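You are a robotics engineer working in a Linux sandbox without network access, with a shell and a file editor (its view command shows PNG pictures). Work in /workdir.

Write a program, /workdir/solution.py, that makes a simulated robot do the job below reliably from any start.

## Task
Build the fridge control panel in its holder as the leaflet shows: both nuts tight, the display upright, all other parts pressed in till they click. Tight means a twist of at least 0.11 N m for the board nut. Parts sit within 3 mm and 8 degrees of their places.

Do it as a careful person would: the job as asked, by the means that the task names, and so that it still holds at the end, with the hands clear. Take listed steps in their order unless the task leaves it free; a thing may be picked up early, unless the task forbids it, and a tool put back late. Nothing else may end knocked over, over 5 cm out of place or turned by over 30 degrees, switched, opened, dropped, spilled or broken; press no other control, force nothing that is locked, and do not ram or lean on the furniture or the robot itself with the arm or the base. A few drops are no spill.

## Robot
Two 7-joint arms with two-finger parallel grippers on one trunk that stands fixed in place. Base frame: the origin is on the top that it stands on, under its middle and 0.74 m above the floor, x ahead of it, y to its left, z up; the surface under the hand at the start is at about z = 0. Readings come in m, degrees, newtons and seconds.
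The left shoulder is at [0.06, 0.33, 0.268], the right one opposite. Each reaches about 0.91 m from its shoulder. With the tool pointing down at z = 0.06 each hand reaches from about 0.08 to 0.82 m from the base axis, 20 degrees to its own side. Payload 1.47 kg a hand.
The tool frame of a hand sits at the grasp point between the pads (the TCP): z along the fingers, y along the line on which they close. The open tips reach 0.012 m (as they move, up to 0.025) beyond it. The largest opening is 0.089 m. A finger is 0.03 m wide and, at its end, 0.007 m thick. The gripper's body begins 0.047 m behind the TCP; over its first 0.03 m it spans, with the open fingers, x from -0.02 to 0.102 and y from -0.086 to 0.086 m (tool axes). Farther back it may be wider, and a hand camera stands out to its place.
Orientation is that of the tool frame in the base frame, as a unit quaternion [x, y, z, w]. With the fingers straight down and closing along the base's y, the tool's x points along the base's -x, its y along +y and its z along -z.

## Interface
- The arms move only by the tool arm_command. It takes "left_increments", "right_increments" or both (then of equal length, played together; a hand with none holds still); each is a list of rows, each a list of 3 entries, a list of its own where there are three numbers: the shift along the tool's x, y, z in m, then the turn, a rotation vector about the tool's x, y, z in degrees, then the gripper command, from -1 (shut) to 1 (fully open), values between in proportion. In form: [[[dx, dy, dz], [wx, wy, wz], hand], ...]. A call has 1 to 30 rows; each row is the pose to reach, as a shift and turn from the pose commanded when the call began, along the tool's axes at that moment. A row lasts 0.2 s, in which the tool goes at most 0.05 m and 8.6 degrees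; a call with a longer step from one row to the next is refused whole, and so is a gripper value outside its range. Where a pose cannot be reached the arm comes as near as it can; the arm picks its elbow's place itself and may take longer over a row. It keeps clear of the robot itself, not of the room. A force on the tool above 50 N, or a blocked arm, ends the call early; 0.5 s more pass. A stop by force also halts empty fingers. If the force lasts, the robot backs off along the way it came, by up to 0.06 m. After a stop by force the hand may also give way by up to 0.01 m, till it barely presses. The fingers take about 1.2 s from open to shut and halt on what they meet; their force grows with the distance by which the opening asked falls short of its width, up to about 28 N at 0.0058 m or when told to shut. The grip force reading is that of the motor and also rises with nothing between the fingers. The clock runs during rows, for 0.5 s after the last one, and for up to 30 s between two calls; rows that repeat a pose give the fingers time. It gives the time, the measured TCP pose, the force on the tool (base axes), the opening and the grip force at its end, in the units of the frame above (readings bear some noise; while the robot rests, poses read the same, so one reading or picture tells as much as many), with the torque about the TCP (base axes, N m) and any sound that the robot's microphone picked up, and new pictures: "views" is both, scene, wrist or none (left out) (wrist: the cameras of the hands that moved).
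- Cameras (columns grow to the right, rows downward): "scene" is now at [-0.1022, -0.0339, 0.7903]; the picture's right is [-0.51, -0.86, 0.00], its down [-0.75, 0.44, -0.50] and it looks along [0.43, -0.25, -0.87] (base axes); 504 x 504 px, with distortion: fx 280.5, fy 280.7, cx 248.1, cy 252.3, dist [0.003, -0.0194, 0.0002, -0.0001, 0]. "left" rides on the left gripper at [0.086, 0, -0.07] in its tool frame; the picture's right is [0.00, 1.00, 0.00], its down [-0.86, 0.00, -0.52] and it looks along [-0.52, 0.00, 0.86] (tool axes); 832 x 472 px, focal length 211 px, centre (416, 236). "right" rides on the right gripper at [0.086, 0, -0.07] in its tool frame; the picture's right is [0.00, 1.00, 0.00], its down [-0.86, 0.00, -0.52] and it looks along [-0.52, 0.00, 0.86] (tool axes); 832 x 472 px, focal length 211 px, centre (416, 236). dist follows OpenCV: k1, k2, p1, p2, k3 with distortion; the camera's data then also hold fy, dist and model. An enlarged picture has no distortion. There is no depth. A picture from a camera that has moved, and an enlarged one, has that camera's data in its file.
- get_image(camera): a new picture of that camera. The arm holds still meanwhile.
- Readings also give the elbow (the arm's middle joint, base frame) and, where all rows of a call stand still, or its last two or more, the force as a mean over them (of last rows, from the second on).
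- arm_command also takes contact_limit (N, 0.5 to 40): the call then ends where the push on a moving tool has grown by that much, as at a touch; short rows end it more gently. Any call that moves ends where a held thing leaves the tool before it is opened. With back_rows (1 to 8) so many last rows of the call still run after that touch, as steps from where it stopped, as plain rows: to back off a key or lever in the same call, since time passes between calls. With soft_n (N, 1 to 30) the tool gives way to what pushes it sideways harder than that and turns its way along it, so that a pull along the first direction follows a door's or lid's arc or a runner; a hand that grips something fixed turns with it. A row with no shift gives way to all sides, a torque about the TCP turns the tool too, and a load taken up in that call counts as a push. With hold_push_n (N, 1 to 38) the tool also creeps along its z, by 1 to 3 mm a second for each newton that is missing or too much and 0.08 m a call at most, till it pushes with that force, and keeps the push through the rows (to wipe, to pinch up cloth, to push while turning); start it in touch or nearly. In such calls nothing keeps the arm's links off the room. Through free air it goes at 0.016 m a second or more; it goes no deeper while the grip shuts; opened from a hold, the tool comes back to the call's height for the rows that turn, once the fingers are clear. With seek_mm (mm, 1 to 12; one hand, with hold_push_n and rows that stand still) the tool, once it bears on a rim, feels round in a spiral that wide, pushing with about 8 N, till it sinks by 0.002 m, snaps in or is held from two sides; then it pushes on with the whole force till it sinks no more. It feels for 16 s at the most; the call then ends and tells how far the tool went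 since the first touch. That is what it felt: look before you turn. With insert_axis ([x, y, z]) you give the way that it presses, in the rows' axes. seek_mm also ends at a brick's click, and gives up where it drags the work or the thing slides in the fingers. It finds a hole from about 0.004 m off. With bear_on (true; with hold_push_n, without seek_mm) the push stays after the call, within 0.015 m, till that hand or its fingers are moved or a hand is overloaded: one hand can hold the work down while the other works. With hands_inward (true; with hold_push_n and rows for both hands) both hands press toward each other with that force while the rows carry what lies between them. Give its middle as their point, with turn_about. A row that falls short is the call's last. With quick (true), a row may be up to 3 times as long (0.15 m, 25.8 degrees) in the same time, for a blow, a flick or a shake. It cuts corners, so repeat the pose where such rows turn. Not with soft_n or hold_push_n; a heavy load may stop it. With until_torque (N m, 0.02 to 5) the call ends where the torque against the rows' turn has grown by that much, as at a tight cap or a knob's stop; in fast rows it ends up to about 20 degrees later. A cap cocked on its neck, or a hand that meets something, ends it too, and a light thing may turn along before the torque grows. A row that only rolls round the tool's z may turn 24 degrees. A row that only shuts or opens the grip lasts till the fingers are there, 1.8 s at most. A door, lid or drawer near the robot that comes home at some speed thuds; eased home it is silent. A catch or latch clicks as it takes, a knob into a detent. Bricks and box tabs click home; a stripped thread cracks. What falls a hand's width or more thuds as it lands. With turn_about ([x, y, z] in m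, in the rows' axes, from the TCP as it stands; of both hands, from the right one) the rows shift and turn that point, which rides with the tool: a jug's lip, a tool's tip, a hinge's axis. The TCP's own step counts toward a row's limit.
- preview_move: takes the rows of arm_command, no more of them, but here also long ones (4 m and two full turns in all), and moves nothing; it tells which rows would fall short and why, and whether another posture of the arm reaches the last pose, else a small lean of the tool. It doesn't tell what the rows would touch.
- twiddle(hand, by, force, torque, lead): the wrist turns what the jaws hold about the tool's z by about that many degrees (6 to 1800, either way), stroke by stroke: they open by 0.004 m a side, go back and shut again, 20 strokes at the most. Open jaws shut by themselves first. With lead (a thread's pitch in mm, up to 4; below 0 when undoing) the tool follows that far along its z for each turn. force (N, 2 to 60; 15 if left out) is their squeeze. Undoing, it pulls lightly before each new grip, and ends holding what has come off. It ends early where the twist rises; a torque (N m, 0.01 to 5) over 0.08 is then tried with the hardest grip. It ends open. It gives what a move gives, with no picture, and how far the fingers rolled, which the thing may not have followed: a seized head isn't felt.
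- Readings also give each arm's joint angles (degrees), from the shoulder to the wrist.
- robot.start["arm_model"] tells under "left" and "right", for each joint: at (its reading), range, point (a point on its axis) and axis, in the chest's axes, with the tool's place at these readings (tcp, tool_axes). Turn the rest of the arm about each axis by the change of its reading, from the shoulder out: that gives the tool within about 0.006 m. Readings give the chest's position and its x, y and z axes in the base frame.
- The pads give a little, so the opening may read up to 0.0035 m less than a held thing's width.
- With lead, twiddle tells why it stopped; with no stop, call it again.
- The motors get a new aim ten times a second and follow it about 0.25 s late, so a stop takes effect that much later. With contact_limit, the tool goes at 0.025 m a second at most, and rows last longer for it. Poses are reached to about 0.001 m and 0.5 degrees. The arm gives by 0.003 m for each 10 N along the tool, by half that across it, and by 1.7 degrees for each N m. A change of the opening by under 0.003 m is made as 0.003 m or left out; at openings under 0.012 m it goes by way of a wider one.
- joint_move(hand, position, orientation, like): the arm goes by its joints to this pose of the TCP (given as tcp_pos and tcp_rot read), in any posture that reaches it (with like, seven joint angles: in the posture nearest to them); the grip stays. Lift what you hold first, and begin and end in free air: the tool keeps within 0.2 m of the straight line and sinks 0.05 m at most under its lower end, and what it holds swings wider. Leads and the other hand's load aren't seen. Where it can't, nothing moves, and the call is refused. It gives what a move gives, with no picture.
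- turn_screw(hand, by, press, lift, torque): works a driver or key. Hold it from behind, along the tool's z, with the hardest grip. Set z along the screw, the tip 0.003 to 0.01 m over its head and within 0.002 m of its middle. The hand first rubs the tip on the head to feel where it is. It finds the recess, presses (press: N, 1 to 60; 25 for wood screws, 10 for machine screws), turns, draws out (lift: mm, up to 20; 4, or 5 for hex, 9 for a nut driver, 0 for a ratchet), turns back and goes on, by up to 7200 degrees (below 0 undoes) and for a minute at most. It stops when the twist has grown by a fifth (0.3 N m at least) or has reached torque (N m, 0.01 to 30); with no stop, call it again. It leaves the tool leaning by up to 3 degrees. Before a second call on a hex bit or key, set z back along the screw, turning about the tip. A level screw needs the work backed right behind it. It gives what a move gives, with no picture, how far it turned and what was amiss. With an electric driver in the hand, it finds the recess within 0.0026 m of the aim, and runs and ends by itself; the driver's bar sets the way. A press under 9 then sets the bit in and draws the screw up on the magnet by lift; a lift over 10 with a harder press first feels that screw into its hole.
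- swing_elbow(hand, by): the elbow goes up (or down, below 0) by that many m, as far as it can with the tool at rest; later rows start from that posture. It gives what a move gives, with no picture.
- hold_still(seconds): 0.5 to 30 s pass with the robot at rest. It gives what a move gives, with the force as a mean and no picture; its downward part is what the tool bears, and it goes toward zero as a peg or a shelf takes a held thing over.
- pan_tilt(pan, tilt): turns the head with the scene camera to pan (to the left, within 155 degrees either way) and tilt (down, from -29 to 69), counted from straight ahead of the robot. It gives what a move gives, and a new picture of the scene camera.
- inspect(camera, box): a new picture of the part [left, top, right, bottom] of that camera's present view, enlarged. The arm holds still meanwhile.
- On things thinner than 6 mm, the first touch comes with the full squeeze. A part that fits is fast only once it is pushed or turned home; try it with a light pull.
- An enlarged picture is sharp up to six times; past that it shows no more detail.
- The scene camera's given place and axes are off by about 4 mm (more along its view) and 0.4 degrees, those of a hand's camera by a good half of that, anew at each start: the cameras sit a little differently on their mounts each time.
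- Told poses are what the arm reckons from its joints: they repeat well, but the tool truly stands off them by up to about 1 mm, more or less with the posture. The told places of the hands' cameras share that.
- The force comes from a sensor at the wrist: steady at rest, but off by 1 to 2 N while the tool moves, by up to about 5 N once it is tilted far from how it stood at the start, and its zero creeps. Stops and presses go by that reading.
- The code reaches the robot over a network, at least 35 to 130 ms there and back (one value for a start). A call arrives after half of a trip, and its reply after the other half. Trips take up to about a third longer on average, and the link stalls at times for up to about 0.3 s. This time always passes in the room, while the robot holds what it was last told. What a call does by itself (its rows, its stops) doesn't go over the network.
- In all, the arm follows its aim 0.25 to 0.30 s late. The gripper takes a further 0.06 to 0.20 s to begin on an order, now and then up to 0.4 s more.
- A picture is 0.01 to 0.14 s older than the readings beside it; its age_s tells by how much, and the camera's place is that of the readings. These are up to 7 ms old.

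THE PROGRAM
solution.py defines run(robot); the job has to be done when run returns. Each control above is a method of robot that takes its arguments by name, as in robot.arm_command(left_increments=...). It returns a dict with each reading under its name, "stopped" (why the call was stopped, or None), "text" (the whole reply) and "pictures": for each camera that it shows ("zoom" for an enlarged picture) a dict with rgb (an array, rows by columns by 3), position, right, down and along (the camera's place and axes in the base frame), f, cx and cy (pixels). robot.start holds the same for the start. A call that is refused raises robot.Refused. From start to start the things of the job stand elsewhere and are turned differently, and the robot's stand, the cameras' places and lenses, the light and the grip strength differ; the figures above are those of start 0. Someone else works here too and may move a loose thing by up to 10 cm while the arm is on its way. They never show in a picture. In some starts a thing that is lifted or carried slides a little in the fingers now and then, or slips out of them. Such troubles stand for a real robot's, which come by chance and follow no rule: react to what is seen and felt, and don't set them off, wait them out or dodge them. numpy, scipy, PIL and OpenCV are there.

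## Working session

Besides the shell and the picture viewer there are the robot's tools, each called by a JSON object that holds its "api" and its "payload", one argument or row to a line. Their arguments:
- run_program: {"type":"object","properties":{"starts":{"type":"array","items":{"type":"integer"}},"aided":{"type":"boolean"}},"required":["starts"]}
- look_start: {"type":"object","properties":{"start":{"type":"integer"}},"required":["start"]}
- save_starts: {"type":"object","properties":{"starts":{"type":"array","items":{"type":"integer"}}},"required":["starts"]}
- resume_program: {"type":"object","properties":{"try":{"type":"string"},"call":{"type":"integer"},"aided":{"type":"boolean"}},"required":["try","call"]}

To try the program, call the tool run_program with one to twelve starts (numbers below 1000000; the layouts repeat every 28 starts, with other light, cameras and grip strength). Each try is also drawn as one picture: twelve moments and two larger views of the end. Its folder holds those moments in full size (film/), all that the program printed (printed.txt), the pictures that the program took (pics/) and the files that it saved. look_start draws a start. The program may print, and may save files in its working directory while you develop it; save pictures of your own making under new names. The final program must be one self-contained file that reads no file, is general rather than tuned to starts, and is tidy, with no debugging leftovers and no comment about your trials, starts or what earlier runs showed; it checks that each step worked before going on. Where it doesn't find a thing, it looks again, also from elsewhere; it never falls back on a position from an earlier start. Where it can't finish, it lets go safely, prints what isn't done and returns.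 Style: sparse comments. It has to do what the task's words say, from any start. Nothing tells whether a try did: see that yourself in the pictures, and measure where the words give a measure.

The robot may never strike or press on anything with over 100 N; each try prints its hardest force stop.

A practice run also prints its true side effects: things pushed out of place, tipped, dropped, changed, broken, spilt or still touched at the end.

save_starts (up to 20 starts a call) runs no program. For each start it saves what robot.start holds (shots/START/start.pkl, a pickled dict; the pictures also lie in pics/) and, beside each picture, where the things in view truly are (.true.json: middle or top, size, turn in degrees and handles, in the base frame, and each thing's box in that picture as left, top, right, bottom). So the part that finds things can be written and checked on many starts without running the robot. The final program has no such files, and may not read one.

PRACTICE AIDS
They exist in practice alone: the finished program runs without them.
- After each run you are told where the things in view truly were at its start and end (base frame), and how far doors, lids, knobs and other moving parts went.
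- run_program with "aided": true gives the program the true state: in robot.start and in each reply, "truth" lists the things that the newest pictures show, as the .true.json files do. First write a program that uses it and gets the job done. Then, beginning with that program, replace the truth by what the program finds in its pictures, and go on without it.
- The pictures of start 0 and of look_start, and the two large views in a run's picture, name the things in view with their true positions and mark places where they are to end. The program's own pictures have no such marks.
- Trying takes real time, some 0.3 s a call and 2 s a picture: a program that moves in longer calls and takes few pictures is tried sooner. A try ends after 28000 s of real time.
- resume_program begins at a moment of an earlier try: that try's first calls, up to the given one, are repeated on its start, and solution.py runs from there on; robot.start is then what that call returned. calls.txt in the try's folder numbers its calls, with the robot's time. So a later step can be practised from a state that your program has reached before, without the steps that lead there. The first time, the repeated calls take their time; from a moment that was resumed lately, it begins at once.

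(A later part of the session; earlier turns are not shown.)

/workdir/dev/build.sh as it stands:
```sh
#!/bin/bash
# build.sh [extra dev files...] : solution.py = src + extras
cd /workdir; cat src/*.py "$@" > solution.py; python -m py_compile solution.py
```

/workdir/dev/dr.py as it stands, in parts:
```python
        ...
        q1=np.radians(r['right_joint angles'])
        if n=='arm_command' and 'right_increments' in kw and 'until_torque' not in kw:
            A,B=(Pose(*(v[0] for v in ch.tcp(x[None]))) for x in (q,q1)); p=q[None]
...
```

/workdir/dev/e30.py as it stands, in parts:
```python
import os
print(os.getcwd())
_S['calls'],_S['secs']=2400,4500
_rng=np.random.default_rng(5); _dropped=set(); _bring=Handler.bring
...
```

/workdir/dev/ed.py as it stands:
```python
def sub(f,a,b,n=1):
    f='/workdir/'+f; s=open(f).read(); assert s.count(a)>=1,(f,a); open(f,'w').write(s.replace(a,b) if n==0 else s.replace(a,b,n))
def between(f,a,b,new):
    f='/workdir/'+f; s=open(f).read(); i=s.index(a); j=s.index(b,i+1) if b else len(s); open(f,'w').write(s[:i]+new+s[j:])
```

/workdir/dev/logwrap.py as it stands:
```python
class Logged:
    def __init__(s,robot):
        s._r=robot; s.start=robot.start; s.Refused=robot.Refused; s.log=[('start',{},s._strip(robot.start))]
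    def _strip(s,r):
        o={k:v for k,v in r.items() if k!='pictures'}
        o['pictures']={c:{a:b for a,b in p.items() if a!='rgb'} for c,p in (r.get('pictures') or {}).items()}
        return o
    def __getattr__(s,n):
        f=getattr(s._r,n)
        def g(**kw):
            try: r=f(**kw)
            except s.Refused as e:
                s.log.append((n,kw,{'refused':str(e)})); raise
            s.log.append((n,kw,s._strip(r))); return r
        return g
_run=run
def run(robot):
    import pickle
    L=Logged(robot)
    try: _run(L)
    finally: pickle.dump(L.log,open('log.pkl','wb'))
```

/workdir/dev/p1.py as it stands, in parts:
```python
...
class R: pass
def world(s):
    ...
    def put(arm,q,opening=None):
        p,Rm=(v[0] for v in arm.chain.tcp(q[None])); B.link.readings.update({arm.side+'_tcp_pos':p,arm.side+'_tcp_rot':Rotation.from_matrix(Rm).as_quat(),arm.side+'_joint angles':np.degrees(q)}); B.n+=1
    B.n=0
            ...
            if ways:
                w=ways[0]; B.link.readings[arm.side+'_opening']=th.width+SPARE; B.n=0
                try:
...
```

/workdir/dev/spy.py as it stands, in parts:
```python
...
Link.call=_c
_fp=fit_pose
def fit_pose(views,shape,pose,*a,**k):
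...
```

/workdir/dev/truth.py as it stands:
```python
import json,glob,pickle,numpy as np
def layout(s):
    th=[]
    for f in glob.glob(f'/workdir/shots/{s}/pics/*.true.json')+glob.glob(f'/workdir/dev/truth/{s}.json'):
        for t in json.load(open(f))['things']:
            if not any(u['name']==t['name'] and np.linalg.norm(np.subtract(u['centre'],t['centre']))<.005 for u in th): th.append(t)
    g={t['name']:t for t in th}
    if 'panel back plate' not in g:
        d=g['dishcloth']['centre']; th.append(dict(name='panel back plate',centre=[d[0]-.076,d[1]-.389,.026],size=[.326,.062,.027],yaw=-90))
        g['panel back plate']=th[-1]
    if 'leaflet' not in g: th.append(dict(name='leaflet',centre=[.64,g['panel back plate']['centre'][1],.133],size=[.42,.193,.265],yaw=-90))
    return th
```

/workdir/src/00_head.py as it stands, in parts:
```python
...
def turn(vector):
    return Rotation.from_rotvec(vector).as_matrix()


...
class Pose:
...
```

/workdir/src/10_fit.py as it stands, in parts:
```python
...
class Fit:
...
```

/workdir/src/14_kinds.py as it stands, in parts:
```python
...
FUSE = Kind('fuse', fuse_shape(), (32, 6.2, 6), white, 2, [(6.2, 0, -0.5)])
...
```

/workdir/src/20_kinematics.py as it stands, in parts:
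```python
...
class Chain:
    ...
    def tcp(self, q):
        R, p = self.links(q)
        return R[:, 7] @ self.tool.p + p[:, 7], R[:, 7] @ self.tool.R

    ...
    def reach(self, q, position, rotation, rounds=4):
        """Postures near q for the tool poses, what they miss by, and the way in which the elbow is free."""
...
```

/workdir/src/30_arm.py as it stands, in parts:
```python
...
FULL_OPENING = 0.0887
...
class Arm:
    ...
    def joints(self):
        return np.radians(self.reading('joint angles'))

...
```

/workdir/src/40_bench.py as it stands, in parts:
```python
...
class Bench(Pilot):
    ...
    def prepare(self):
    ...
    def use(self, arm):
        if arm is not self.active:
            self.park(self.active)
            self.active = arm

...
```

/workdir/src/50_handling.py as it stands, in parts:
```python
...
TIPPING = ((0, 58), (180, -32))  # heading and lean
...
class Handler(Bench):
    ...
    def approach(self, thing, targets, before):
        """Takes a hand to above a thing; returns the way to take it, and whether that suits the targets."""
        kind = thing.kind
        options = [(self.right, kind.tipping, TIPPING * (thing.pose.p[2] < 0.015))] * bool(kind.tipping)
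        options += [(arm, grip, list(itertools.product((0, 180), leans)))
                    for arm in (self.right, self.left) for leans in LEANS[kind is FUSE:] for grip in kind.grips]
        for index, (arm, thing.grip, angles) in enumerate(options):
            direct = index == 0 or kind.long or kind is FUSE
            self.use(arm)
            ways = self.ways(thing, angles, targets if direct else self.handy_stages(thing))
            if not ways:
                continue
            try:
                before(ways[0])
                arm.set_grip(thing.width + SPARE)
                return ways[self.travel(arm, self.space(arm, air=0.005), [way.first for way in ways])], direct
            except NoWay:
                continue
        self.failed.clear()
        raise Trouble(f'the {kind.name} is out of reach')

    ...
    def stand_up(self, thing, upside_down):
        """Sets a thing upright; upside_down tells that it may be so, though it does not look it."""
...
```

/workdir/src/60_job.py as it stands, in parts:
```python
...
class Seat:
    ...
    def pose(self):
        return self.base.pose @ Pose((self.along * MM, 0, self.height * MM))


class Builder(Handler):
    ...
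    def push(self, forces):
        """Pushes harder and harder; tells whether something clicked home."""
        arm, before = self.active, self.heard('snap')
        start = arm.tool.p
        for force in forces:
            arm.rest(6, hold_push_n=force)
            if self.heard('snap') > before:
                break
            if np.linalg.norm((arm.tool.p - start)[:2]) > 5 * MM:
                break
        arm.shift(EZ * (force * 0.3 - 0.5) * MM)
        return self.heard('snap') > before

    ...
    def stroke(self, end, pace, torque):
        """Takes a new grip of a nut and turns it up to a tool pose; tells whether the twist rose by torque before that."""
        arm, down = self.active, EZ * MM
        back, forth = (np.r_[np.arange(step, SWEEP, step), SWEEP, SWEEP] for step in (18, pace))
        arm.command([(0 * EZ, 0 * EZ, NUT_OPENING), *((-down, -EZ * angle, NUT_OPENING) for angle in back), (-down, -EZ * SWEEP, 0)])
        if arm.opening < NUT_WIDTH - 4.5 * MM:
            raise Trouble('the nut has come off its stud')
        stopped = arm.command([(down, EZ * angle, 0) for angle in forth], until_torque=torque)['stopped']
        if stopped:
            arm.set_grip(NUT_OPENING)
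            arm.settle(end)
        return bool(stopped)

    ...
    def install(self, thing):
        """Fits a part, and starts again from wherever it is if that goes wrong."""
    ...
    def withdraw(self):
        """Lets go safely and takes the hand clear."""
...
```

{"api": "run_program", "payload": {
  "starts": [16,20,1,4],
  "aided": true
}}

```text
start 16: the program crashed; ended at 39 s after 28 calls; force stops 0; side effects: none; picture: runs/026_start16/film.png
truly, at the start (base frame, m): circuit board middle [0.225, -0.036, 0.019], turned -98.0 degrees; board nut middle [0.129, -0.065, 0.006], turned 148.0 degrees; board nut middle [0.153, -0.259, 0.006], turned -23.0 degrees; fuse middle [0.389, -0.14, 0.015], turned -88.0 degrees; relay middle [0.242, -0.441, 0.009], turned -102.0 degrees; number display middle [0.424, 0.026, 0.009], turned -126.0 degrees; panel cover middle [0.483, -0.245, 0.017], turned -94.0 degrees; orange key cap middle [0.231, -0.479, 0.008], turned 26.0 degrees; green key cap middle [0.427, -0.461, 0.008], turned 154.0 degrees; fuse rest middle [0.389, -0.14, 0.007], turned -88.0 degrees; panel back plate middle [0.315, -0.215, 0.026], turned -90.0 degrees; leaflet middle [0.649, -0.206, 0.133], turned -90.0 degrees; dishcloth middle [0.391, 0.174, 0.016], its own corners [[0.37, 0.156, 0.001], [0.388, 0.069, 0.009], [0.335, 0.182, 0.035], [0.481, 0.267, 0.001]], 32% lying open; board rest middle [0.216, -0.281, 0.006], turned -91.0 degrees
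truly, at the end (base frame, m): circuit board middle [0.225, -0.036, 0.019], turned -98.0 degrees; board nut middle [0.129, -0.065, 0.006], turned 148.0 degrees; board nut middle [0.153, -0.259, 0.006], turned -23.0 degrees; fuse middle [0.389, -0.14, 0.015], turned -88.0 degrees; relay middle [0.242, -0.441, 0.009], turned -102.0 degrees; number display middle [0.424, 0.026, 0.009], turned -126.0 degrees; panel cover middle [0.483, -0.245, 0.017], turned -94.0 degrees; orange key cap middle [0.231, -0.479, 0.008], turned 26.0 degrees; green key cap middle [0.427, -0.461, 0.008], turned 154.0 degrees; panel back plate middle [0.315, -0.215, 0.026], turned -90.0 degrees; leaflet middle [0.649, -0.206, 0.133], turned -90.0 degrees; board rest middle [0.216, -0.281, 0.006], turned -91.0 degrees; fuse rest middle [0.389, -0.14, 0.007], turned -88.0 degrees; mist bottle middle [0.265, 0.367, 0.056], turned -90.0 degrees; scouring block middle [0.265, 0.296, 0.039], turned 0.0 degrees; drip cup middle [0.265, 0.438, 0.022], turned -90.0 degrees
/workdir/runs/026_start16
Traceback (most recent call last):
  File "solution.py", line 2113, in run
    try: _run(L)
         ~~~~^^^
  File "solution.py", line 1969, in run
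    builder.build()
    ~~~~~~~~~~~~~^^
  File "solution.py", line 2079, in _build
    B.install(B.board)
    ~~~~~~~~~^^^^^^^^^
  File "solution.py", line 1942, in install
    return self.fit(thing)
           ~~~~~~~~^^^^^^^
  File "solution.py", line 2013, in g
    try: r=f(s,*a,**k)
           ~^^^^^^^^^^
  File "solution.py", line 1917, in fit
    self.fetch(thing, [seat.pose], self.measure_plate if kind.long else lambda way: None)
    ~~~~~~~~~~^^^^^^^^^^^^^^^^^^^^^^^^^^^^^^^^^^^^^^^^^^^^^^^^^^^^^^^^^^^^^^^^^^^^^^^^^^^
  File "solution.py", line 1653, in fetch
    way, direct = self.approach(thing, targets, before)
                  ~~~~~~~~~~~~~^^^^^^^^^^^^^^^^^^^^^^^^
  File "solution.py", line 1632, in approach
    options = [(self.right, kind.tipping, TIPPING * (thing.pose.p[2] < 0.015))] * bool(kind.tipping)
                                          ~~~~~~~~^~~~~~~~~~~~~~~~~~~~~~~~~~~
TypeError: can't multiply sequence by non-int of type 'numpy.bool'

start 20: the program crashed; ended at 37 s after 28 calls; force stops 0; side effects: none; picture: runs/026_start20/film.png
truly, at the start (base frame, m): circuit board middle [0.146, -0.042, 0.025], turned -94.0 degrees; board nut middle [0.423, 0.092, 0.006], turned -93.0 degrees; board nut middle [0.538, -0.334, 0.006], turned 88.0 degrees; fuse middle [0.405, 0.005, 0.015], turned -81.0 degrees; relay middle [0.506, 0.072, 0.009], turned -99.0 degrees; buzzer middle [0.39, -0.179, 0.009], turned -40.0 degrees; number display middle [0.277, 0.089, 0.009], turned 75.0 degrees; panel cover middle [0.501, -0.128, 0.017], turned -88.0 degrees; orange key cap middle [0.269, -0.375, 0.008], turned 13.0 degrees; blue key cap middle [0.524, -0.381, 0.008], turned 24.0 degrees; leaflet middle [0.653, -0.059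, 0.133], turned -91.0 degrees; fuse rest middle [0.405, 0.005, 0.007], turned -81.0 degrees; panel back plate middle [0.315, -0.165, 0.026], turned -90.0 degrees; dishcloth middle [0.391, 0.224, 0.016], its own corners [[0.37, 0.206, 0.001], [0.388, 0.119, 0.009], [0.335, 0.232, 0.035], [0.481, 0.317, 0.001]], 32% lying open; board rest middle [0.198, -0.134, 0.006], turned -74.0 degrees
truly, at the end (base frame, m): circuit board middle [0.146, -0.042, 0.025], turned -94.0 degrees; board nut middle [0.423, 0.092, 0.006], turned -93.0 degrees; board nut middle [0.538, -0.334, 0.006], turned 88.0 degrees; fuse middle [0.405, 0.005, 0.015], turned -81.0 degrees; relay middle [0.506, 0.072, 0.009], turned -99.0 degrees; buzzer middle [0.39, -0.179, 0.009], turned -40.0 degrees; number display middle [0.277, 0.089, 0.009], turned 75.0 degrees; panel cover middle [0.501, -0.128, 0.017], turned -88.0 degrees; orange key cap middle [0.269, -0.375, 0.008], turned 13.0 degrees; blue key cap middle [0.524, -0.381, 0.008], turned 24.0 degrees; panel back plate middle [0.315, -0.165, 0.026], turned -90.0 degrees; scouring block middle [0.265, 0.346, 0.039], turned 0.0 degrees; mist bottle middle [0.265, 0.417, 0.056], turned -90.0 degrees; leaflet middle [0.653, -0.059, 0.133], turned -91.0 degrees; dishcloth middle [0.391, 0.224, 0.016], its own corners [[0.37, 0.206, 0.001], [0.388, 0.119, 0.009], [0.335, 0.232, 0.035], [0.481, 0.317, 0.001]], 32% lying open; board rest middle [0.198, -0.134, 0.006], turned -74.0 degrees
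/workdir/runs/026_start20
Traceback (most recent call last):
  File "solution.py", line 2113, in run
    try: _run(L)
         ~~~~^^^
  File "solution.py", line 1969, in run
    builder.build()
    ~~~~~~~~~~~~~^^
  File "solution.py", line 2079, in _build
    B.install(B.board)
    ~~~~~~~~~^^^^^^^^^
  File "solution.py", line 1942, in install
    return self.fit(thing)
           ~~~~~~~~^^^^^^^
  File "solution.py", line 2013, in g
    try: r=f(s,*a,**k)
           ~^^^^^^^^^^
  File "solution.py", line 1917, in fit
    self.fetch(thing, [seat.pose], self.measure_plate if kind.long else lambda way: None)
    ~~~~~~~~~~^^^^^^^^^^^^^^^^^^^^^^^^^^^^^^^^^^^^^^^^^^^^^^^^^^^^^^^^^^^^^^^^^^^^^^^^^^^
  File "solution.py", line 1653, in fetch
    way, direct = self.approach(thing, targets, before)
                  ~~~~~~~~~~~~~^^^^^^^^^^^^^^^^^^^^^^^^
  File "solution.py", line 1632, in approach
    options = [(self.right, kind.tipping, TIPPING * (thing.pose.p[2] < 0.015))] * bool(kind.tipping)
                                          ~~~~~~~~^~~~~~~~~~~~~~~~~~~~~~~~~~~
TypeError: can't multiply sequence by non-int of type 'numpy.bool'

start 1: the program crashed; ended at 39 s after 28 calls; force stops 0; side effects: none; picture: runs/026_start1/film.png
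truly, at the start (base frame, m): circuit board middle [0.106, -0.027, 0.013], turned 87.0 degrees; board nut middle [0.242, 0.005, 0.006], turned 70.0 degrees; board nut middle [0.292, -0.432, 0.006], turned -172.0 degrees; fuse middle [0.387, 0.01, 0.015], turned -90.0 degrees; relay middle [0.524, 0.032, 0.009], turned 113.0 degrees; buzzer middle [0.369, -0.16, 0.009], turned 164.0 degrees; number display middle [0.469, -0.419, 0.009], turned 106.0 degrees; panel cover middle [0.472, -0.181, 0.017], turned -92.0 degrees; orange key cap middle [0.256, -0.345, 0.008], turned -3.0 degrees; blue key cap middle [0.342, -0.396, 0.008], turned 110.0 degrees; green key cap middle [0.4, -0.407, 0.008], turned 31.0 degrees; fuse rest middle [0.388, 0.01, 0.007], turned -90.0 degrees; panel back plate middle [0.315, -0.165, 0.026], turned -90.0 degrees; board rest middle [0.174, -0.216, 0.006], turned -85.0 degrees; leaflet middle [0.633, -0.223, 0.133], turned -93.0 degrees; dishcloth middle [0.391, 0.224, 0.016], its own corners [[0.37, 0.205, 0.001], [0.388, 0.119, 0.009], [0.335, 0.232, 0.035], [0.481, 0.317, 0.001]], 32% lying open
truly, at the end (base frame, m): circuit board middle [0.106, -0.027, 0.013], turned 87.0 degrees; board nut middle [0.242, 0.005, 0.006], turned 70.0 degrees; board nut middle [0.292, -0.432, 0.006], turned -172.0 degrees; fuse middle [0.387, 0.01, 0.015], turned -90.0 degrees; relay middle [0.524, 0.032, 0.009], turned 113.0 degrees; buzzer middle [0.369, -0.16, 0.009], turned 164.0 degrees; number display middle [0.469, -0.419, 0.009], turned 106.0 degrees; panel cover middle [0.472, -0.181, 0.017], turned -92.0 degrees; orange key cap middle [0.256, -0.345, 0.008], turned -3.0 degrees; blue key cap middle [0.342, -0.396, 0.008], turned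 110.0 degrees; green key cap middle [0.4, -0.407, 0.008], turned 31.0 degrees; leaflet middle [0.633, -0.223, 0.133], turned -93.0 degrees; panel back plate middle [0.315, -0.165, 0.026], turned -90.0 degrees; board rest middle [0.174, -0.216, 0.006], turned -85.0 degrees; scouring block middle [0.265, 0.346, 0.039], turned 0.0 degrees; mist bottle middle [0.265, 0.417, 0.056], turned -90.0 degrees
/workdir/runs/026_start1
Traceback (most recent call last):
  File "solution.py", line 2113, in run
    try: _run(L)
         ~~~~^^^
  File "solution.py", line 1969, in run
    builder.build()
    ~~~~~~~~~~~~~^^
  File "solution.py", line 2077, in _build
    for th in B.seats: B.install(th)
                       ~~~~~~~~~^^^^
  File "solution.py", line 1942, in install
    return self.fit(thing)
           ~~~~~~~~^^^^^^^
  File "solution.py", line 2013, in g
    try: r=f(s,*a,**k)
           ~^^^^^^^^^^
  File "solution.py", line 1917, in fit
    self.fetch(thing, [seat.pose], self.measure_plate if kind.long else lambda way: None)
    ~~~~~~~~~~^^^^^^^^^^^^^^^^^^^^^^^^^^^^^^^^^^^^^^^^^^^^^^^^^^^^^^^^^^^^^^^^^^^^^^^^^^^
  File "solution.py", line 1653, in fetch
    way, direct = self.approach(thing, targets, before)
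                  ~~~~~~~~~~~~~^^^^^^^^^^^^^^^^^^^^^^^^
  File "solution.py", line 1632, in approach
    options = [(self.right, kind.tipping, TIPPING * (thing.pose.p[2] < 0.015))] * bool(kind.tipping)
                                          ~~~~~~~~^~~~~~~~~~~~~~~~~~~~~~~~~~~
TypeError: can't multiply sequence by non-int of type 'numpy.bool'

start 4: the program crashed; ended at 39 s after 29 calls; force stops 0; side effects: none; picture: runs/026_start4/film.png
truly, at the start (base frame, m): circuit board middle [0.211, -0.189, 0.025], turned 91.0 degrees; board nut middle [0.412, 0.1, 0.006], turned 15.0 degrees; board nut middle [0.407, -0.312, 0.006], turned -53.0 degrees; fuse middle [0.292, 0.07, 0.015], turned -120.0 degrees; relay middle [0.412, -0.175, 0.009], turned 162.0 degrees; buzzer middle [0.136, -0.147, 0.009], turned 64.0 degrees; number display middle [0.467, -0.381, 0.009], turned -25.0 degrees; panel cover middle [0.489, -0.169, 0.017], turned -90.0 degrees; blue key cap middle [0.247, -0.411, 0.008], turned -97.0 degrees; green key cap middle [0.274, -0.367, 0.008], turned 64.0 degrees; leaflet middle [0.637, -0.144, 0.133], turned -91.0 degrees; panel back plate middle [0.315, -0.165, 0.026], turned -90.0 degrees; fuse rest middle [0.292, 0.07, 0.007], turned -120.0 degrees; board rest middle [0.221, -0.202, 0.006], turned -87.0 degrees; dishcloth middle [0.391, 0.224, 0.016], its own corners [[0.37, 0.205, 0.001], [0.388, 0.119, 0.009], [0.335, 0.232, 0.035], [0.481, 0.317, 0.001]], 32% lying open
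truly, at the end (base frame, m): circuit board middle [0.211, -0.189, 0.025], turned 91.0 degrees; board nut middle [0.412, 0.1, 0.006], turned 15.0 degrees; board nut middle [0.407, -0.312, 0.006], turned -53.0 degrees; fuse middle [0.292, 0.07, 0.015], turned -120.0 degrees; relay middle [0.412, -0.175, 0.009], turned 162.0 degrees; buzzer middle [0.136, -0.147, 0.009], turned 64.0 degrees; number display middle [0.467, -0.381, 0.009], turned -25.0 degrees; panel cover middle [0.489, -0.169, 0.017], turned -90.0 degrees; orange key cap middle [0.146, -0.255, 0.008], turned 166.0 degrees; blue key cap middle [0.247, -0.411, 0.008], turned -97.0 degrees; green key cap middle [0.274, -0.367, 0.008], turned 64.0 degrees; panel back plate middle [0.315, -0.165, 0.026], turned -90.0 degrees; leaflet middle [0.637, -0.144, 0.133], turned -91.0 degrees; board rest middle [0.221, -0.202, 0.006], turned -87.0 degrees; scouring block middle [0.265, 0.346, 0.039], turned 0.0 degrees; mist bottle middle [0.265, 0.417, 0.056], turned -90.0 degrees
/workdir/runs/026_start4
Traceback (most recent call last):
  File "solution.py", line 2113, in run
    try: _run(L)
         ~~~~^^^
  File "solution.py", line 1969, in run
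    builder.build()
    ~~~~~~~~~~~~~^^
  File "solution.py", line 2077, in _build
    for th in B.seats: B.install(th)
                       ~~~~~~~~~^^^^
  File "solution.py", line 1942, in install
    return self.fit(thing)
           ~~~~~~~~^^^^^^^
  File "solution.py", line 2013, in g
    try: r=f(s,*a,**k)
           ~^^^^^^^^^^
  File "solution.py", line 1917, in fit
    self.fetch(thing, [seat.pose], self.measure_plate if kind.long else lambda way: None)
    ~~~~~~~~~~^^^^^^^^^^^^^^^^^^^^^^^^^^^^^^^^^^^^^^^^^^^^^^^^^^^^^^^^^^^^^^^^^^^^^^^^^^^
  File "solution.py", line 1653, in fetch
    way, direct = self.approach(thing, targets, before)
                  ~~~~~~~~~~~~~^^^^^^^^^^^^^^^^^^^^^^^^
  File "solution.py", line 1632, in approach
    options = [(self.right, kind.tipping, TIPPING * (thing.pose.p[2] < 0.015))] * bool(kind.tipping)
                                          ~~~~~~~~^~~~~~~~~~~~~~~~~~~~~~~~~~~
TypeError: can't multiply sequence by non-int of type 'numpy.bool'
```

```bash
cd /workdir; python - <<'E'
import sys; sys.path.insert(0,'dev')
from ed import *
f='src/50_handling.py'
sub(f,"        options = [(self.right, kind.tipping, TIPPING * (thing.pose.p[2] < 0.015))] * bool(kind.tipping)\n","        options = [(self.right, kind.tipping, TIPPING)] if kind.tipping and thing.pose.p[2] < 0.015 else []\n")
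sub(f,"            direct = index == 0 or kind.long or kind is FUSE\n","            direct = angles is TIPPING if kind.tipping else index == 0 or kind.long or kind is FUSE\n")
s=open('dev/e30.py').read()
import re
s=re.sub(r"    B.prepare\(\); p=.*\n    near=.*\n    todo=.*\n","    B.prepare(); n=int(os.getcwd().split('start')[-1])\n    todo={16:[B.nuts[0],B.relay],20:[B.buzzer,B.caps[0]]}.get(n)\n",s)
s=s.replace("print(os.getcwd())\n","")
open('dev/e30.py','w').write(s)
E
cat > dev/smoke.py <<'E'
# offline smoke test: ideal kinematic robot, vision replaced by identity fits; exercises the control flow
from p1 import *
import p1, common
G=common.__dict__
def mock(s):
    B=world(s); L=B.link; st={'snap':0}
    def put(arm,q):
        p,Rm=(v[0] for v in arm.chain.tcp(q[None])); L.readings.update({arm.side+'_tcp_pos':p,arm.side+'_tcp_rot':Rotation.from_matrix(Rm).as_quat(),arm.side+'_joint angles':np.degrees(q)})
    def call(name,**k):
        if name=='arm_command':
            arm=B.left if 'left_increments' in k else B.right; rows=k[arm.side+'_increments']; t=arm.tool; q=arm.joints[None]
            for sh,dg,g in rows:
                e=t@Pose(sh,turn(np.radians(dg))); q=arm.chain.reach(q,e.p[None],e.R[None])[0]
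            put(arm,q[0]); o=(g+1)/2*FULL_OPENING; L.readings[arm.side+'_opening']=o if o>0 else st.get('w',0)
            if 'hold_push_n' in k: L.sounds.append('snap')
            return {'stopped':'torque' if 'until_torque' in k else None}
        raise SystemError(name)
    L.call=call
    class V:
        def __init__(v,arm): v.tool=arm.tool
        def behind(v,x): return v
    for a in (B.left,B.right): a.look=lambda pts,a=a:V(a)
    G['fit_pose']=lambda views,shape,pose,*a,**k:(pose,Fit(np.zeros(3),.9,1,[],[]))
    take=B.take
    def tk(th,way): st['w']=th.width; return take(th,way)
    B.take=tk
    return B
for s in map(int,sys.argv[1:]):
    B=mock(s); B.use(B.right); t0=time.time()
    for th in B.seats:
        if not th.pose: th.pose=B.seats[th].pose; th.fitted=True; continue
        if th is B.buzzer:
            th.strayed=True; B.stand_up(th,True)
        B.install(th)
    B.withdraw(); print(s,'done',round(time.time()-t0))
E
python dev/smoke.py 20 2>&1 | tail -20
```

```text
20 no green cap
20 done 17
```

```bash
cd /workdir; dev/build.sh dev/spy.py dev/e30.py dev/logwrap.py; python -c "
import runpy,os
os.chdir('/tmp'); runpy.run_path('/workdir/solution.py')"; echo ok
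```

```text
ok
```

{"api": "run_program", "payload": {
  "starts": [16,20,1,4],
  "aided": true
}}

```text
start 16: the program ran to its end; ended at 826 s after 546 calls; force stops 0; side effects: none; picture: runs/027_start16/film.png
truly, at the start (base frame, m): circuit board middle [0.225, -0.036, 0.019], turned -98.0 degrees; board nut middle [0.129, -0.065, 0.006], turned 148.0 degrees; board nut middle [0.153, -0.259, 0.006], turned -23.0 degrees; fuse middle [0.389, -0.14, 0.015], turned -88.0 degrees; relay middle [0.242, -0.441, 0.009], turned -102.0 degrees; number display middle [0.424, 0.026, 0.009], turned -126.0 degrees; panel cover middle [0.483, -0.245, 0.017], turned -94.0 degrees; orange key cap middle [0.231, -0.479, 0.008], turned 26.0 degrees; green key cap middle [0.427, -0.461, 0.008], turned 154.0 degrees; fuse rest middle [0.389, -0.14, 0.007], turned -88.0 degrees; panel back plate middle [0.315, -0.215, 0.026], turned -90.0 degrees; leaflet middle [0.649, -0.206, 0.133], turned -90.0 degrees; dishcloth middle [0.391, 0.174, 0.016], its own corners [[0.37, 0.156, 0.001], [0.388, 0.069, 0.009], [0.335, 0.182, 0.035], [0.481, 0.267, 0.001]], 32% lying open; board rest middle [0.216, -0.281, 0.006], turned -91.0 degrees
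truly, at the end (base frame, m): circuit board middle [0.317, -0.214, 0.039], turned -90.0 degrees; board nut middle [0.316, -0.352, 0.034], turned 140.0 degrees; board nut middle [0.153, -0.259, 0.006], turned -23.0 degrees; fuse middle [0.389, -0.14, 0.015], turned -88.0 degrees; relay middle [0.317, -0.152, 0.038], turned 90.0 degrees; buzzer middle [0.156, -0.305, 0.009], turned 162.0 degrees; number display middle [0.424, 0.026, 0.009], turned -126.0 degrees; panel cover middle [0.497, -0.341, 0.017], turned -94.0 degrees; orange key cap middle [0.231, -0.479, 0.008], turned 26.0 degrees; blue key cap middle [0.175, -0.435, 0.008], turned 56.0 degrees; green key cap middle [0.427, -0.461, 0.008], turned 154.0 degrees; mist bottle middle [0.265, 0.367, 0.056], turned -90.0 degrees; scouring block middle [0.265, 0.296, 0.039], turned 0.0 degrees; drip cup middle [0.265, 0.438, 0.022], turned -90.0 degrees; teal cleaning caddy middle [0.425, 0.427, 0.023], turned -90.0 degrees; dishcloth middle [0.391, 0.174, 0.016], its own corners [[0.37, 0.156, 0.001], [0.388, 0.069, 0.009], [0.335, 0.182, 0.035], [0.481, 0.267, 0.001]], 32% lying open
Trying again: the relay does not go into its place.
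The panel is built.

start 20: the program ran to its end; ended at 1190 s after 817 calls; force stops 0; side effects: none; picture: runs/027_start20/film.png
truly, at the start (base frame, m): circuit board middle [0.146, -0.042, 0.025], turned -94.0 degrees; board nut middle [0.423, 0.092, 0.006], turned -93.0 degrees; board nut middle [0.538, -0.334, 0.006], turned 88.0 degrees; fuse middle [0.405, 0.005, 0.015], turned -81.0 degrees; relay middle [0.506, 0.072, 0.009], turned -99.0 degrees; buzzer middle [0.39, -0.179, 0.009], turned -40.0 degrees; number display middle [0.277, 0.089, 0.009], turned 75.0 degrees; panel cover middle [0.501, -0.128, 0.017], turned -88.0 degrees; orange key cap middle [0.269, -0.375, 0.008], turned 13.0 degrees; blue key cap middle [0.524, -0.381, 0.008], turned 24.0 degrees; leaflet middle [0.653, -0.059, 0.133], turned -91.0 degrees; fuse rest middle [0.405, 0.005, 0.007], turned -81.0 degrees; panel back plate middle [0.315, -0.165, 0.026], turned -90.0 degrees; dishcloth middle [0.391, 0.224, 0.016], its own corners [[0.37, 0.206, 0.001], [0.388, 0.119, 0.009], [0.335, 0.232, 0.035], [0.481, 0.317, 0.001]], 32% lying open; board rest middle [0.198, -0.134, 0.006], turned -74.0 degrees
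truly, at the end (base frame, m): circuit board middle [0.317, -0.163, 0.039], turned -90.0 degrees; board nut middle [0.423, 0.092, 0.006], turned -93.0 degrees; board nut middle [0.538, -0.334, 0.006], turned 88.0 degrees; fuse middle [0.405, 0.005, 0.015], turned -81.0 degrees; relay middle [0.506, 0.072, 0.009], turned -99.0 degrees; buzzer middle [0.443, -0.168, 0.008], turned 35.0 degrees; number display middle [0.277, 0.089, 0.009], turned 75.0 degrees; panel cover middle [0.501, -0.128, 0.017], turned -88.0 degrees; orange key cap middle [0.269, -0.375, 0.008], turned 13.0 degrees; blue key cap middle [0.524, -0.381, 0.008], turned 24.0 degrees; green key cap middle [0.223, -0.346, 0.008], turned 10.0 degrees; scouring block middle [0.265, 0.346, 0.039], turned 0.0 degrees; mist bottle middle [0.265, 0.417, 0.056], turned -90.0 degrees; dishcloth middle [0.391, 0.224, 0.016], its own corners [[0.37, 0.206, 0.001], [0.388, 0.119, 0.009], [0.335, 0.232, 0.035], [0.481, 0.317, 0.001]], 32% lying open; drip cup middle [0.265, 0.488, 0.022], turned -90.0 degrees; teal cleaning caddy middle [0.425, 0.477, 0.023], turned -90.0 degrees
Trying again: the buzzer does not click.
Trying again: the buzzer is not where it was.
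Trying again: the buzzer does not go into its place.
Trying again: the buzzer is not where it was.
Trying again: the buzzer does not click.
Trying again: the buzzer is not where it was.
Trying again: the buzzer does not click.
Trying again: the buzzer is not where it was.
Trying again: the buzzer is not where it was.
Trying again: the buzzer is not where it was.
Stopped, because the buzzer could not be fitted. Not fitted: nut, nut, fuse, buzzer, relay, display, cover, orange cap, blue cap, green cap.

start 1: the program ran to its end; ended at 879 s after 526 calls; force stops 0; side effects: none; picture: runs/027_start1/film.png
truly, at the start (base frame, m): circuit board middle [0.106, -0.027, 0.013], turned 87.0 degrees; board nut middle [0.242, 0.005, 0.006], turned 70.0 degrees; board nut middle [0.292, -0.432, 0.006], turned -172.0 degrees; fuse middle [0.387, 0.01, 0.015], turned -90.0 degrees; relay middle [0.524, 0.032, 0.009], turned 113.0 degrees; buzzer middle [0.369, -0.16, 0.009], turned 164.0 degrees; number display middle [0.469, -0.419, 0.009], turned 106.0 degrees; panel cover middle [0.472, -0.181, 0.017], turned -92.0 degrees; orange key cap middle [0.256, -0.345, 0.008], turned -3.0 degrees; blue key cap middle [0.342, -0.396, 0.008], turned 110.0 degrees; green key cap middle [0.4, -0.407, 0.008], turned 31.0 degrees; fuse rest middle [0.388, 0.01, 0.007], turned -90.0 degrees; panel back plate middle [0.315, -0.165, 0.026], turned -90.0 degrees; board rest middle [0.174, -0.216, 0.006], turned -85.0 degrees; leaflet middle [0.633, -0.223, 0.133], turned -93.0 degrees; dishcloth middle [0.391, 0.224, 0.016], its own corners [[0.37, 0.205, 0.001], [0.388, 0.119, 0.009], [0.335, 0.232, 0.035], [0.481, 0.317, 0.001]], 32% lying open
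truly, at the end (base frame, m): circuit board middle [0.316, -0.165, 0.039], turned -90.0 degrees; board nut middle [0.316, -0.302, 0.034], turned -81.0 degrees; board nut middle [0.316, -0.026, 0.034], turned -23.0 degrees; fuse middle [0.316, -0.066, 0.038], turned -90.0 degrees; relay middle [0.524, 0.032, 0.009], turned 113.0 degrees; buzzer middle [0.369, -0.16, 0.009], turned 164.0 degrees; number display middle [0.469, -0.419, 0.009], turned 106.0 degrees; panel cover middle [0.472, -0.181, 0.017], turned -92.0 degrees; orange key cap middle [0.256, -0.345, 0.008], turned -3.0 degrees; blue key cap middle [0.342, -0.396, 0.008], turned 110.0 degrees; green key cap middle [0.4, -0.407, 0.008], turned 31.0 degrees; scouring block middle [0.265, 0.346, 0.039], turned 0.0 degrees; mist bottle middle [0.265, 0.417, 0.056], turned -90.0 degrees; dishcloth middle [0.391, 0.224, 0.016], its own corners [[0.37, 0.205, 0.001], [0.388, 0.119, 0.009], [0.335, 0.232, 0.035], [0.481, 0.317, 0.001]], 32% lying open; drip cup middle [0.265, 0.488, 0.022], turned -90.0 degrees; teal cleaning caddy middle [0.425, 0.477, 0.023], turned -90.0 degrees
Trying again: the board is not in the fingers.
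Trying again: the nut is not in the fingers.
Trying again: the nut is not in the fingers.
Trying again: the fuse is not in the fingers.
Trying again: the buzzer is out of reach.
Trying again: the buzzer is out of reach.
Trying again: the buzzer is out of reach.
Trying again: the buzzer is out of reach.
Trying again: the buzzer is out of reach.
Trying again: the buzzer is out of reach.
Trying again: the buzzer is out of reach.
Trying again: the buzzer is out of reach.
Trying again: the buzzer is out of reach.
Trying again: the buzzer is out of reach.
Stopped, because the buzzer could not be fitted. Not fitted: buzzer, relay, display, cover, orange cap, blue cap, green cap.

start 4: the program ran to its end; ended at 1038 s after 625 calls; force stops 0; side effects: none; picture: runs/027_start4/film.png
truly, at the start (base frame, m): circuit board middle [0.211, -0.189, 0.025], turned 91.0 degrees; board nut middle [0.412, 0.1, 0.006], turned 15.0 degrees; board nut middle [0.407, -0.312, 0.006], turned -53.0 degrees; fuse middle [0.292, 0.07, 0.015], turned -120.0 degrees; relay middle [0.412, -0.175, 0.009], turned 162.0 degrees; buzzer middle [0.136, -0.147, 0.009], turned 64.0 degrees; number display middle [0.467, -0.381, 0.009], turned -25.0 degrees; panel cover middle [0.489, -0.169, 0.017], turned -90.0 degrees; blue key cap middle [0.247, -0.411, 0.008], turned -97.0 degrees; green key cap middle [0.274, -0.367, 0.008], turned 64.0 degrees; leaflet middle [0.637, -0.144, 0.133], turned -91.0 degrees; panel back plate middle [0.315, -0.165, 0.026], turned -90.0 degrees; fuse rest middle [0.292, 0.07, 0.007], turned -120.0 degrees; board rest middle [0.221, -0.202, 0.006], turned -87.0 degrees; dishcloth middle [0.391, 0.224, 0.016], its own corners [[0.37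, 0.205, 0.001], [0.388, 0.119, 0.009], [0.335, 0.232, 0.035], [0.481, 0.317, 0.001]], 32% lying open
truly, at the end (base frame, m): circuit board middle [0.316, -0.165, 0.039], turned -90.0 degrees; board nut middle [0.315, -0.027, 0.034], turned 178.0 degrees; board nut middle [0.315, -0.303, 0.034], turned -116.0 degrees; fuse middle [0.365, 0.03, 0.003], turned 137.0 degrees; relay middle [0.412, -0.175, 0.009], turned 162.0 degrees; buzzer middle [0.136, -0.147, 0.009], turned 64.0 degrees; number display middle [0.467, -0.381, 0.009], turned -25.0 degrees; panel cover middle [0.489, -0.169, 0.017], turned -90.0 degrees; orange key cap middle [0.146, -0.255, 0.008], turned 166.0 degrees; blue key cap middle [0.247, -0.411, 0.008], turned -97.0 degrees; green key cap middle [0.274, -0.367, 0.008], turned 64.0 degrees; scouring block middle [0.265, 0.346, 0.039], turned 0.0 degrees; mist bottle middle [0.265, 0.417, 0.056], turned -90.0 degrees; dishcloth middle [0.391, 0.224, 0.016], its own corners [[0.37, 0.205, 0.001], [0.388, 0.119, 0.009], [0.335, 0.232, 0.035], [0.481, 0.317, 0.001]], 32% lying open; drip cup middle [0.265, 0.488, 0.022], turned -90.0 degrees; teal cleaning caddy middle [0.425, 0.477, 0.023], turned -90.0 degrees
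Trying again: the board is not in the fingers.
Trying again: the nut is not in the fingers.
Trying again: the nut is not in the fingers.
Trying again: the fuse is not in the fingers.
Trying again: the fuse is not where it was.
Trying again: the fuse is not where it was.
Trying again: the fuse is not where it was.
Trying again: the fuse is not where it was.
Trying again: the fuse is not where it was.
Trying again: the fuse is not where it was.
Trying again: the fuse is not where it was.
Trying again: the fuse is not where it was.
Trying again: the fuse is not where it was.
Stopped, because the fuse could not be fitted. Not fitted: fuse, buzzer, relay, display, cover, orange cap, blue cap, green cap.
```

```bash
cd /workdir; grep -v "fit aim\|fit measure\|sink\|stroke [0-9]* 0.1 False" runs/027_start16/trace.txt | cut -c1-190 | tail -n +6 | head -70
```

```text
  66 t94 take == nut right o19.8 lean32 q[ 37.  -0.  29. 141.  12.  70.  14.]
  72 t106 tip_over /lying
  76 t110   best examine nut/lying s0.66 m0.60 n94 d[ 0.4 -1.   0. ] tilt0.0  TRUE err[-0.6 -0.   0. ] yaw89.6 tilt90 z[-0.004, 0.023]
  76 t110 EXP tilt 90
  79 t116   best sight nut/lying s0.95 m0.60 n106 d[0.  0.5 0. ] tilt0.0  TRUE err[-0.5  0.5  0. ] yaw90.6 tilt90 z[-0.004, 0.023]
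  83 t124 take == nut right o20.1 lean0 q[  46.  -19.   34.  158.   16.   40. -103.]
  89 t135 put_down 
  93 t139   best sight nut/lying s0.94 m0.60 n106 d[ 0.7 -0.9  0. ] tilt0.0  TRUE err[-0.3 -0.9  0. ] yaw89.5 tilt90 z[-0.004, 0.023]
  98 t147 take == nut right o20.1 lean32 q[ 62.  11.  24. 128. -22.  71. -20.]
 105 t160 tip_over 
 109 t164   best examine nut s0.52 m0.60 n84 d[-1.  -1.7  0. ] tilt0.0  TRUE err[-1.  -0.7 -0.5] yaw0.0 tilt180 z[0.0, 0.011]
 109 t164 EXP tilt 180
 109 t164 EXP install nut
 112 t167   best examine nut s0.49 m0.60 n84 d[ 1.  -0.2  0. ] tilt0.0  TRUE err[ 0.1 -0.8 -0.5] yaw0.0 tilt180 z[0.0, 0.011]
 112 t167 stand_up 
 115 t172   best sight nut s0.92 m0.60 n106 d[-0.5  0.5  0. ] tilt0.0  TRUE err[-0.5 -0.3 -0.5] yaw0.0 tilt180 z[0.0, 0.011]
 120 t180 take == nut right o20.1 lean0 q[  44.  -12.   31.  153.   10.   38. -115.]
 253 t424 stroke 6 0.1 True sum 2124 Mz 0.0 ([0.029, 0.04], 180, 150.0)
 258 t432 stroke 2 0.18 True sum 2160 Mz 0.01 ([0.029, 0.04], 180, 141.0)
 263 t439 stroke 2 0.18 True sum 2196 Mz 0.02 ([0.029, 0.04], 180, 140.0)
 269 t449 touch 0.4
 269 t449 screw None
 271 t450   refine nut s0.80 n86 d[-0.1 -0.3  0. ] tilt0.0  TRUE err[ 0.1 -0.3  0. ] yaw0.0 tilt180 z[0.029, 0.04]
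 277 t461   best sight relay/inverted s0.78 m0.60 n116 d[-0.  -1.3  0. ] tilt0.0  TRUE err[ 0.  -0.9  0. ] yaw-0.1 tilt0 z[0.0, 0.018]
 284 t470 take == relay right o20.1 lean32 q[ 34.   3. -17. 155. 141. -46. 152.]
 291 t484 tip_over /lying
 295 t489   best examine relay/lying s0.98 m0.60 n76 d[-1.1 -0.5  0. ] tilt0.0  TRUE err[0.9 0.5 0. ] yaw-1.2 tilt90 z[0.0, 0.02]
 295 t489 EXP tilt 90
 308 t515   best sight relay/lying s0.97 m0.60 n76 d[-2.2 -0.2  0. ] tilt0.0  TRUE err[-1.4  0.3  0. ] yaw-1.5 tilt90 z[0.0, 0.02]
 315 t526 take == relay left o20.1 lean45 q[ 54.  79.  42.  37.  -3.  44. -62.]
 324 t540 put_down 
 333 t555   best sight relay/lying s0.82 m0.60 n136 d[ 2.2 -2.8  0. ] tilt0.0  TRUE err[ 0.2 -1.8  0. ] yaw0.4 tilt90 z[0.0, 0.02]
 338 t563 take == relay right o20.1 lean32 q[ 49.  -6.  30. 147. -20.  64. -30.]
 345 t577 tip_over 
 349 t581   best examine relay s0.98 m0.60 n80 d[ 0.8 -0.6  0. ] tilt0.0  TRUE err[-0.2  0.4  0. ] yaw0.1 tilt180 z[0.0, 0.018]
 349 t581 EXP tilt 180
 349 t581 EXP install relay
 352 t584   best examine relay s0.98 m0.60 n80 d[ 0.  -0.2  0. ] tilt0.0  TRUE err[-0.2  0.2  0. ] yaw-0.1 tilt180 z[0.0, 0.018]
 352 t584 stand_up 
 356 t590   best sight relay s0.75 m0.60 n136 d[0.1 0.1 0. ] tilt0.0  TRUE err[-0.1  0.2  0. ] yaw-0.1 tilt180 z[0.0, 0.018]
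 363 t600 take == relay right o20.1 lean0 q[-25. -23.  -0. 163.   0.  40.   4.]
 410 t642 RAISE fit Misfit the relay does not go into its place
 417 t653 put_down 
 420 t656   best examine relay/inverted s0.98 m0.60 n80 d[ 0.1 -0.   0. ] tilt0.0  TRUE err[-0.9 -0.   0. ] yaw0.3 tilt180 z[0.0, 0.018]
 425 t666   best sight relay/inverted s0.76 m0.60 n116 d[ 0.9 -0.1  0. ] tilt0.0  TRUE err[-0.  -0.1  0. ] yaw0.2 tilt180 z[0.0, 0.018]
 429 t674 take == relay right o20.1 lean32 q[ 41.   9.   9. 144. 119. -38. 133.]
 435 t684 tip_over /lying
 440 t690   best examine relay/lying s0.98 m0.60 n76 d[-3.5 -3.   0. ] tilt0.0  TRUE err[0.5 0.  0. ] yaw179.8 tilt90 z[0.0, 0.02]
 447 t700   best sight relay/lying s0.78 m0.60 n136 d[-1.   0.3  0. ] tilt0.0  TRUE err[-0.5  0.3  0. ] yaw179.6 tilt90 z[0.0, 0.02]
 451 t707 take == relay right o20.1 lean0 q[  3. -12.   1. 154.   0.  38.  62.]
 459 t718 put_down 
 462 t722   best sight relay/lying s0.90 m0.60 n136 d[-0.2  1.3  0. ] tilt0.0  TRUE err[-1.2  1.3  0. ] yaw-179.7 tilt90 z[0.0, 0.02]
 467 t730 take == relay right o20.1 lean32 q[ -5.   7. -12. 133.  24.  67.  28.]
 473 t743 tip_over 
 478 t749   best examine relay s0.98 m0.60 n80 d[-2.9 -2.3  0. ] tilt0.0  TRUE err[-0.9  0.7  0. ] yaw0.3 tilt0 z[0.0, 0.018]
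 478 t749 stand_up 
 481 t752   best sight relay s0.80 m0.60 n136 d[ 0.4 -0.8  0. ] tilt0.0  TRUE err[-0.5 -0.1  0. ] yaw0.2 tilt0 z[0.0, 0.018]
 485 t760 take == relay right o20.1 lean0 q[ 10. -11.   0. 153.   0.  38. -68.]
 527 t799 push False ((9, 16),)
 536 t811 touch 1.0
 539 t816 HEARD snap
 540 t817 push True ((12, 20, 28, 37),)
 542 t818   refine relay s0.74 n106 d[0.7 0.8 0. ] tilt0.0  TRUE err[-0.5 -1.2  0. ] yaw0.5 tilt0 z[0.029, 0.047]
```

```bash
cd /workdir; grep -v "fit aim\|fit measure\|sink\|stroke [0-9]* 0.1 False" runs/027_start20/trace.txt | cut -c1-170 | sed -E 's/ TRUE err/ e/; s/ tilt0.0//' | tail -n +6 | head -64
```

```text
  64 t93 take == buzzer right o15.6 lean32 q[ 50.   4.  -9. 138. -33.  59. -41.]
  71 t106 tip_over /lying
  75 t111   best examine buzzer/lying s0.90 m0.60 n70 d[-2.7  7.7  0. ]  e[ 0.3 -0.3  0. ] yaw-90.0 tilt90 z[-0.003, 0.019]
  75 t111 EXP tilt 90
  79 t117   best sight buzzer/lying s0.91 m0.60 n70 d[-0.3  0.2  0. ]  e[ 0.  -0.1  0. ] yaw-90.0 tilt90 z[-0.003, 0.019]
  86 t126 take == buzzer right o16.1 lean32 q[ 18.   5. -18. 136.  33.  61.  38.]
  93 t139 tip_over 
  97 t144   best examine buzzer s0.99 m0.60 n36 d[-4.  -1.2  0. ]  e[-4.  -1.2 -7.5] yaw0.0 tilt178 z[0.007, 0.025]
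  97 t144 EXP tilt 178
  97 t144 EXP install buzzer
 100 t147   best examine buzzer s0.99 m0.60 n36 d[-0.2  0.1  0. ]  e[-4.2 -1.2 -7.5] yaw0.0 tilt178 z[0.007, 0.025]
 100 t147 stand_up 
 103 t152   best sight buzzer s0.98 m0.60 n70 d[ 0.1 -0.2  0. ]  e[-4.1 -1.3 -7.5] yaw0.0 tilt178 z[0.007, 0.025]
 107 t159 take == buzzer right o16.1 lean0 q[ 32.  -6. -22. 147.  -4.  39. 118.]
 133 t184 push False ((9, 16),)
 139 t194 touch -0.2
 144 t202 push False ((12, 20, 28, 37),)
 144 t202 RAISE fit Misfit the buzzer does not click
 148 t207   best examine buzzer/inverted s1.00 m0.60 n36 d[1.2 0.3 0. ]  e[-0.  -0.6  1.5] yaw0.0 tilt180 z[0.029, 0.046]
 151 t213   best sight buzzer/inverted s0.71 m0.60 n65 d[-0.1  1.4  0. ]  e[-0.2  0.8  1.5] yaw0.0 tilt180 z[0.029, 0.046]
 158 t221 take == buzzer right o16.1 lean0 q[ 36. -14.   2. 157.   1.  38. 127.]
 163 t230 put_down 
 167 t237   best sight buzzer/inverted s0.85 m0.60 n70 d[-0.3 -0.2  0. ]  e[-0.3 -0.2 -0.5] yaw0.0 tilt180 z[0.0, 0.017]
 171 t244 take == buzzer right o16.1 lean32 q[ 45.  19.  -4. 115. -16.  74. -25.]
 177 t257 tip_over /lying
 181 t262   best examine buzzer/lying s0.91 m0.60 n70 d[-1.6  2.   0. ]  e[0.4 0.  0. ] yaw-90.3 tilt90 z[-0.003, 0.019]
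 184 t266   best sight buzzer/lying s0.78 m0.60 n70 d[-0.6  0.2  0. ]  e[-0.2  0.2  0. ] yaw-90.4 tilt90 z[-0.003, 0.019]
 190 t275 take == buzzer right o15.6 lean0 q[ 36.   3.   1. 138.   0.  39.  98.]
 195 t284 put_down 
 200 t294   best sight buzzer/lying s0.92 m0.60 n70 d[-0.3 -0.4  0. ]  e[-0.3 -0.4  0. ] yaw-89.7 tilt90 z[-0.003, 0.019]
 206 t303 take == buzzer right o15.6 lean32 q[  18.   10.  -13.  142. -105.  -29. -123.]
 207 t303 REFUSED joint_move was refused: it found no way there; nothing moved
 217 t319 tip_over 
 222 t326   best examine buzzer s0.08 m0.60 n70 d[5.3 6.2 0. ]  e[ -0.7 -10.8   0.5] yaw0.0 tilt90 z[-0.003, 0.019]
 222 t326 RAISE stand_up Trouble the buzzer is not where it was
 226 t334 search buzzer/lying [425.9 -94.3   0. ] e[-0.1 -0.3  0. ] yaw91.7 tilt90 z[-0.003, 0.019]
 229 t338   best examine buzzer/lying s0.91 m0.60 n70 d[-0.1  0.2  0. ]  e[-0.1 -0.1  0. ] yaw89.6 tilt90 z[-0.003, 0.019]
 236 t348   best sight buzzer/lying s0.92 m0.60 n70 d[-0.   0.9  0. ]  e[-0.2  0.8  0. ] yaw89.5 tilt90 z[-0.003, 0.019]
 240 t355 take == buzzer right o15.6 lean58 q[  2.  30.  -6. 147. -77. -60.   4.]
 242 t358 REFUSED joint_move was refused: it found no way there; nothing moved
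 243 t358 REFUSED joint_move was refused: it found no way there; nothing moved
 250 t369 tip_over 
 254 t374   best examine buzzer s1.00 m0.60 n36 d[-6.   2.2  0. ]  e[ -6.    2.2 -15.5] yaw0.0 tilt180 z[0.015, 0.032]
 254 t374 stand_up 
 257 t380   best sight buzzer s0.93 m0.60 n70 d[ 0.2 -0.3  0. ]  e[ -5.8   1.8 -15.5] yaw0.0 tilt180 z[0.015, 0.032]
 262 t387 take == buzzer right o15.6 lean0 q[ 40.  -2.  -8. 143.  -0.  39. -58.]
 310 t428 RAISE fit Misfit the buzzer does not go into its place
 318 t440 put_down 
 321 t444   best examine buzzer/inverted s1.00 m0.60 n36 d[-0.7 -1.4  0. ]  e[-0.7 -0.4 -0.5] yaw0.0 tilt180 z[0.0, 0.017]
 325 t450   best sight buzzer/inverted s0.80 m0.60 n70 d[ 0.3 -0.8  0. ]  e[-0.4 -1.2 -0.5] yaw0.0 tilt180 z[0.0, 0.017]
 332 t459 take == buzzer right o16.1 lean32 q[ 37.  16.   8. 121. -26.  70. -30.]
 338 t472 tip_over /lying
 342 t477   best examine buzzer/lying s0.91 m0.60 n70 d[-1.8  5.4  0. ]  e[0.2 0.4 0. ] yaw90.5 tilt90 z[-0.001, 0.017]
 345 t481   best sight buzzer/lying s0.78 m0.60 n70 d[-0.2 -0.2  0. ]  e[0.1 0.2 0. ] yaw90.6 tilt90 z[-0.001, 0.017]
 352 t490 take == buzzer right o15.6 lean0 q[ 29.   2.  -2. 139.   0.  39.  88.]
 357 t500 put_down 
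 362 t510   best sight buzzer/lying s0.92 m0.60 n70 d[-1.6 -0.3  0. ]  e[-0.6 -0.3  0. ] yaw89.8 tilt90 z[-0.002, 0.018]
 366 t517 take == buzzer right o16.1 lean32 q[  18.    8.  -16.  144. -106.  -30. -124.]
 367 t517 REFUSED joint_move was refused: it found no way there; nothing moved
 374 t531 tip_over 
 379 t538   best examine buzzer/lying s0.11 m0.60 n70 d[2.  8.4 0. ]  e[-12.   -2.6   0. ] yaw114.9 tilt90 z[-0.001, 0.017]
 379 t538 RAISE stand_up Trouble the buzzer is not where it was
 383 t546 search buzzer/lying [ 433.6 -120.2    0. ] e[-0.4 -0.2  0. ] yaw-94.1 tilt90 z[-0.001, 0.017]
 386 t550   best examine buzzer/lying s0.91 m0.60 n70 d[ 0.2 -0.1  0. ]  e[-0.3 -0.3  0. ] yaw-89.6 tilt90 z[-0.001, 0.017]
```

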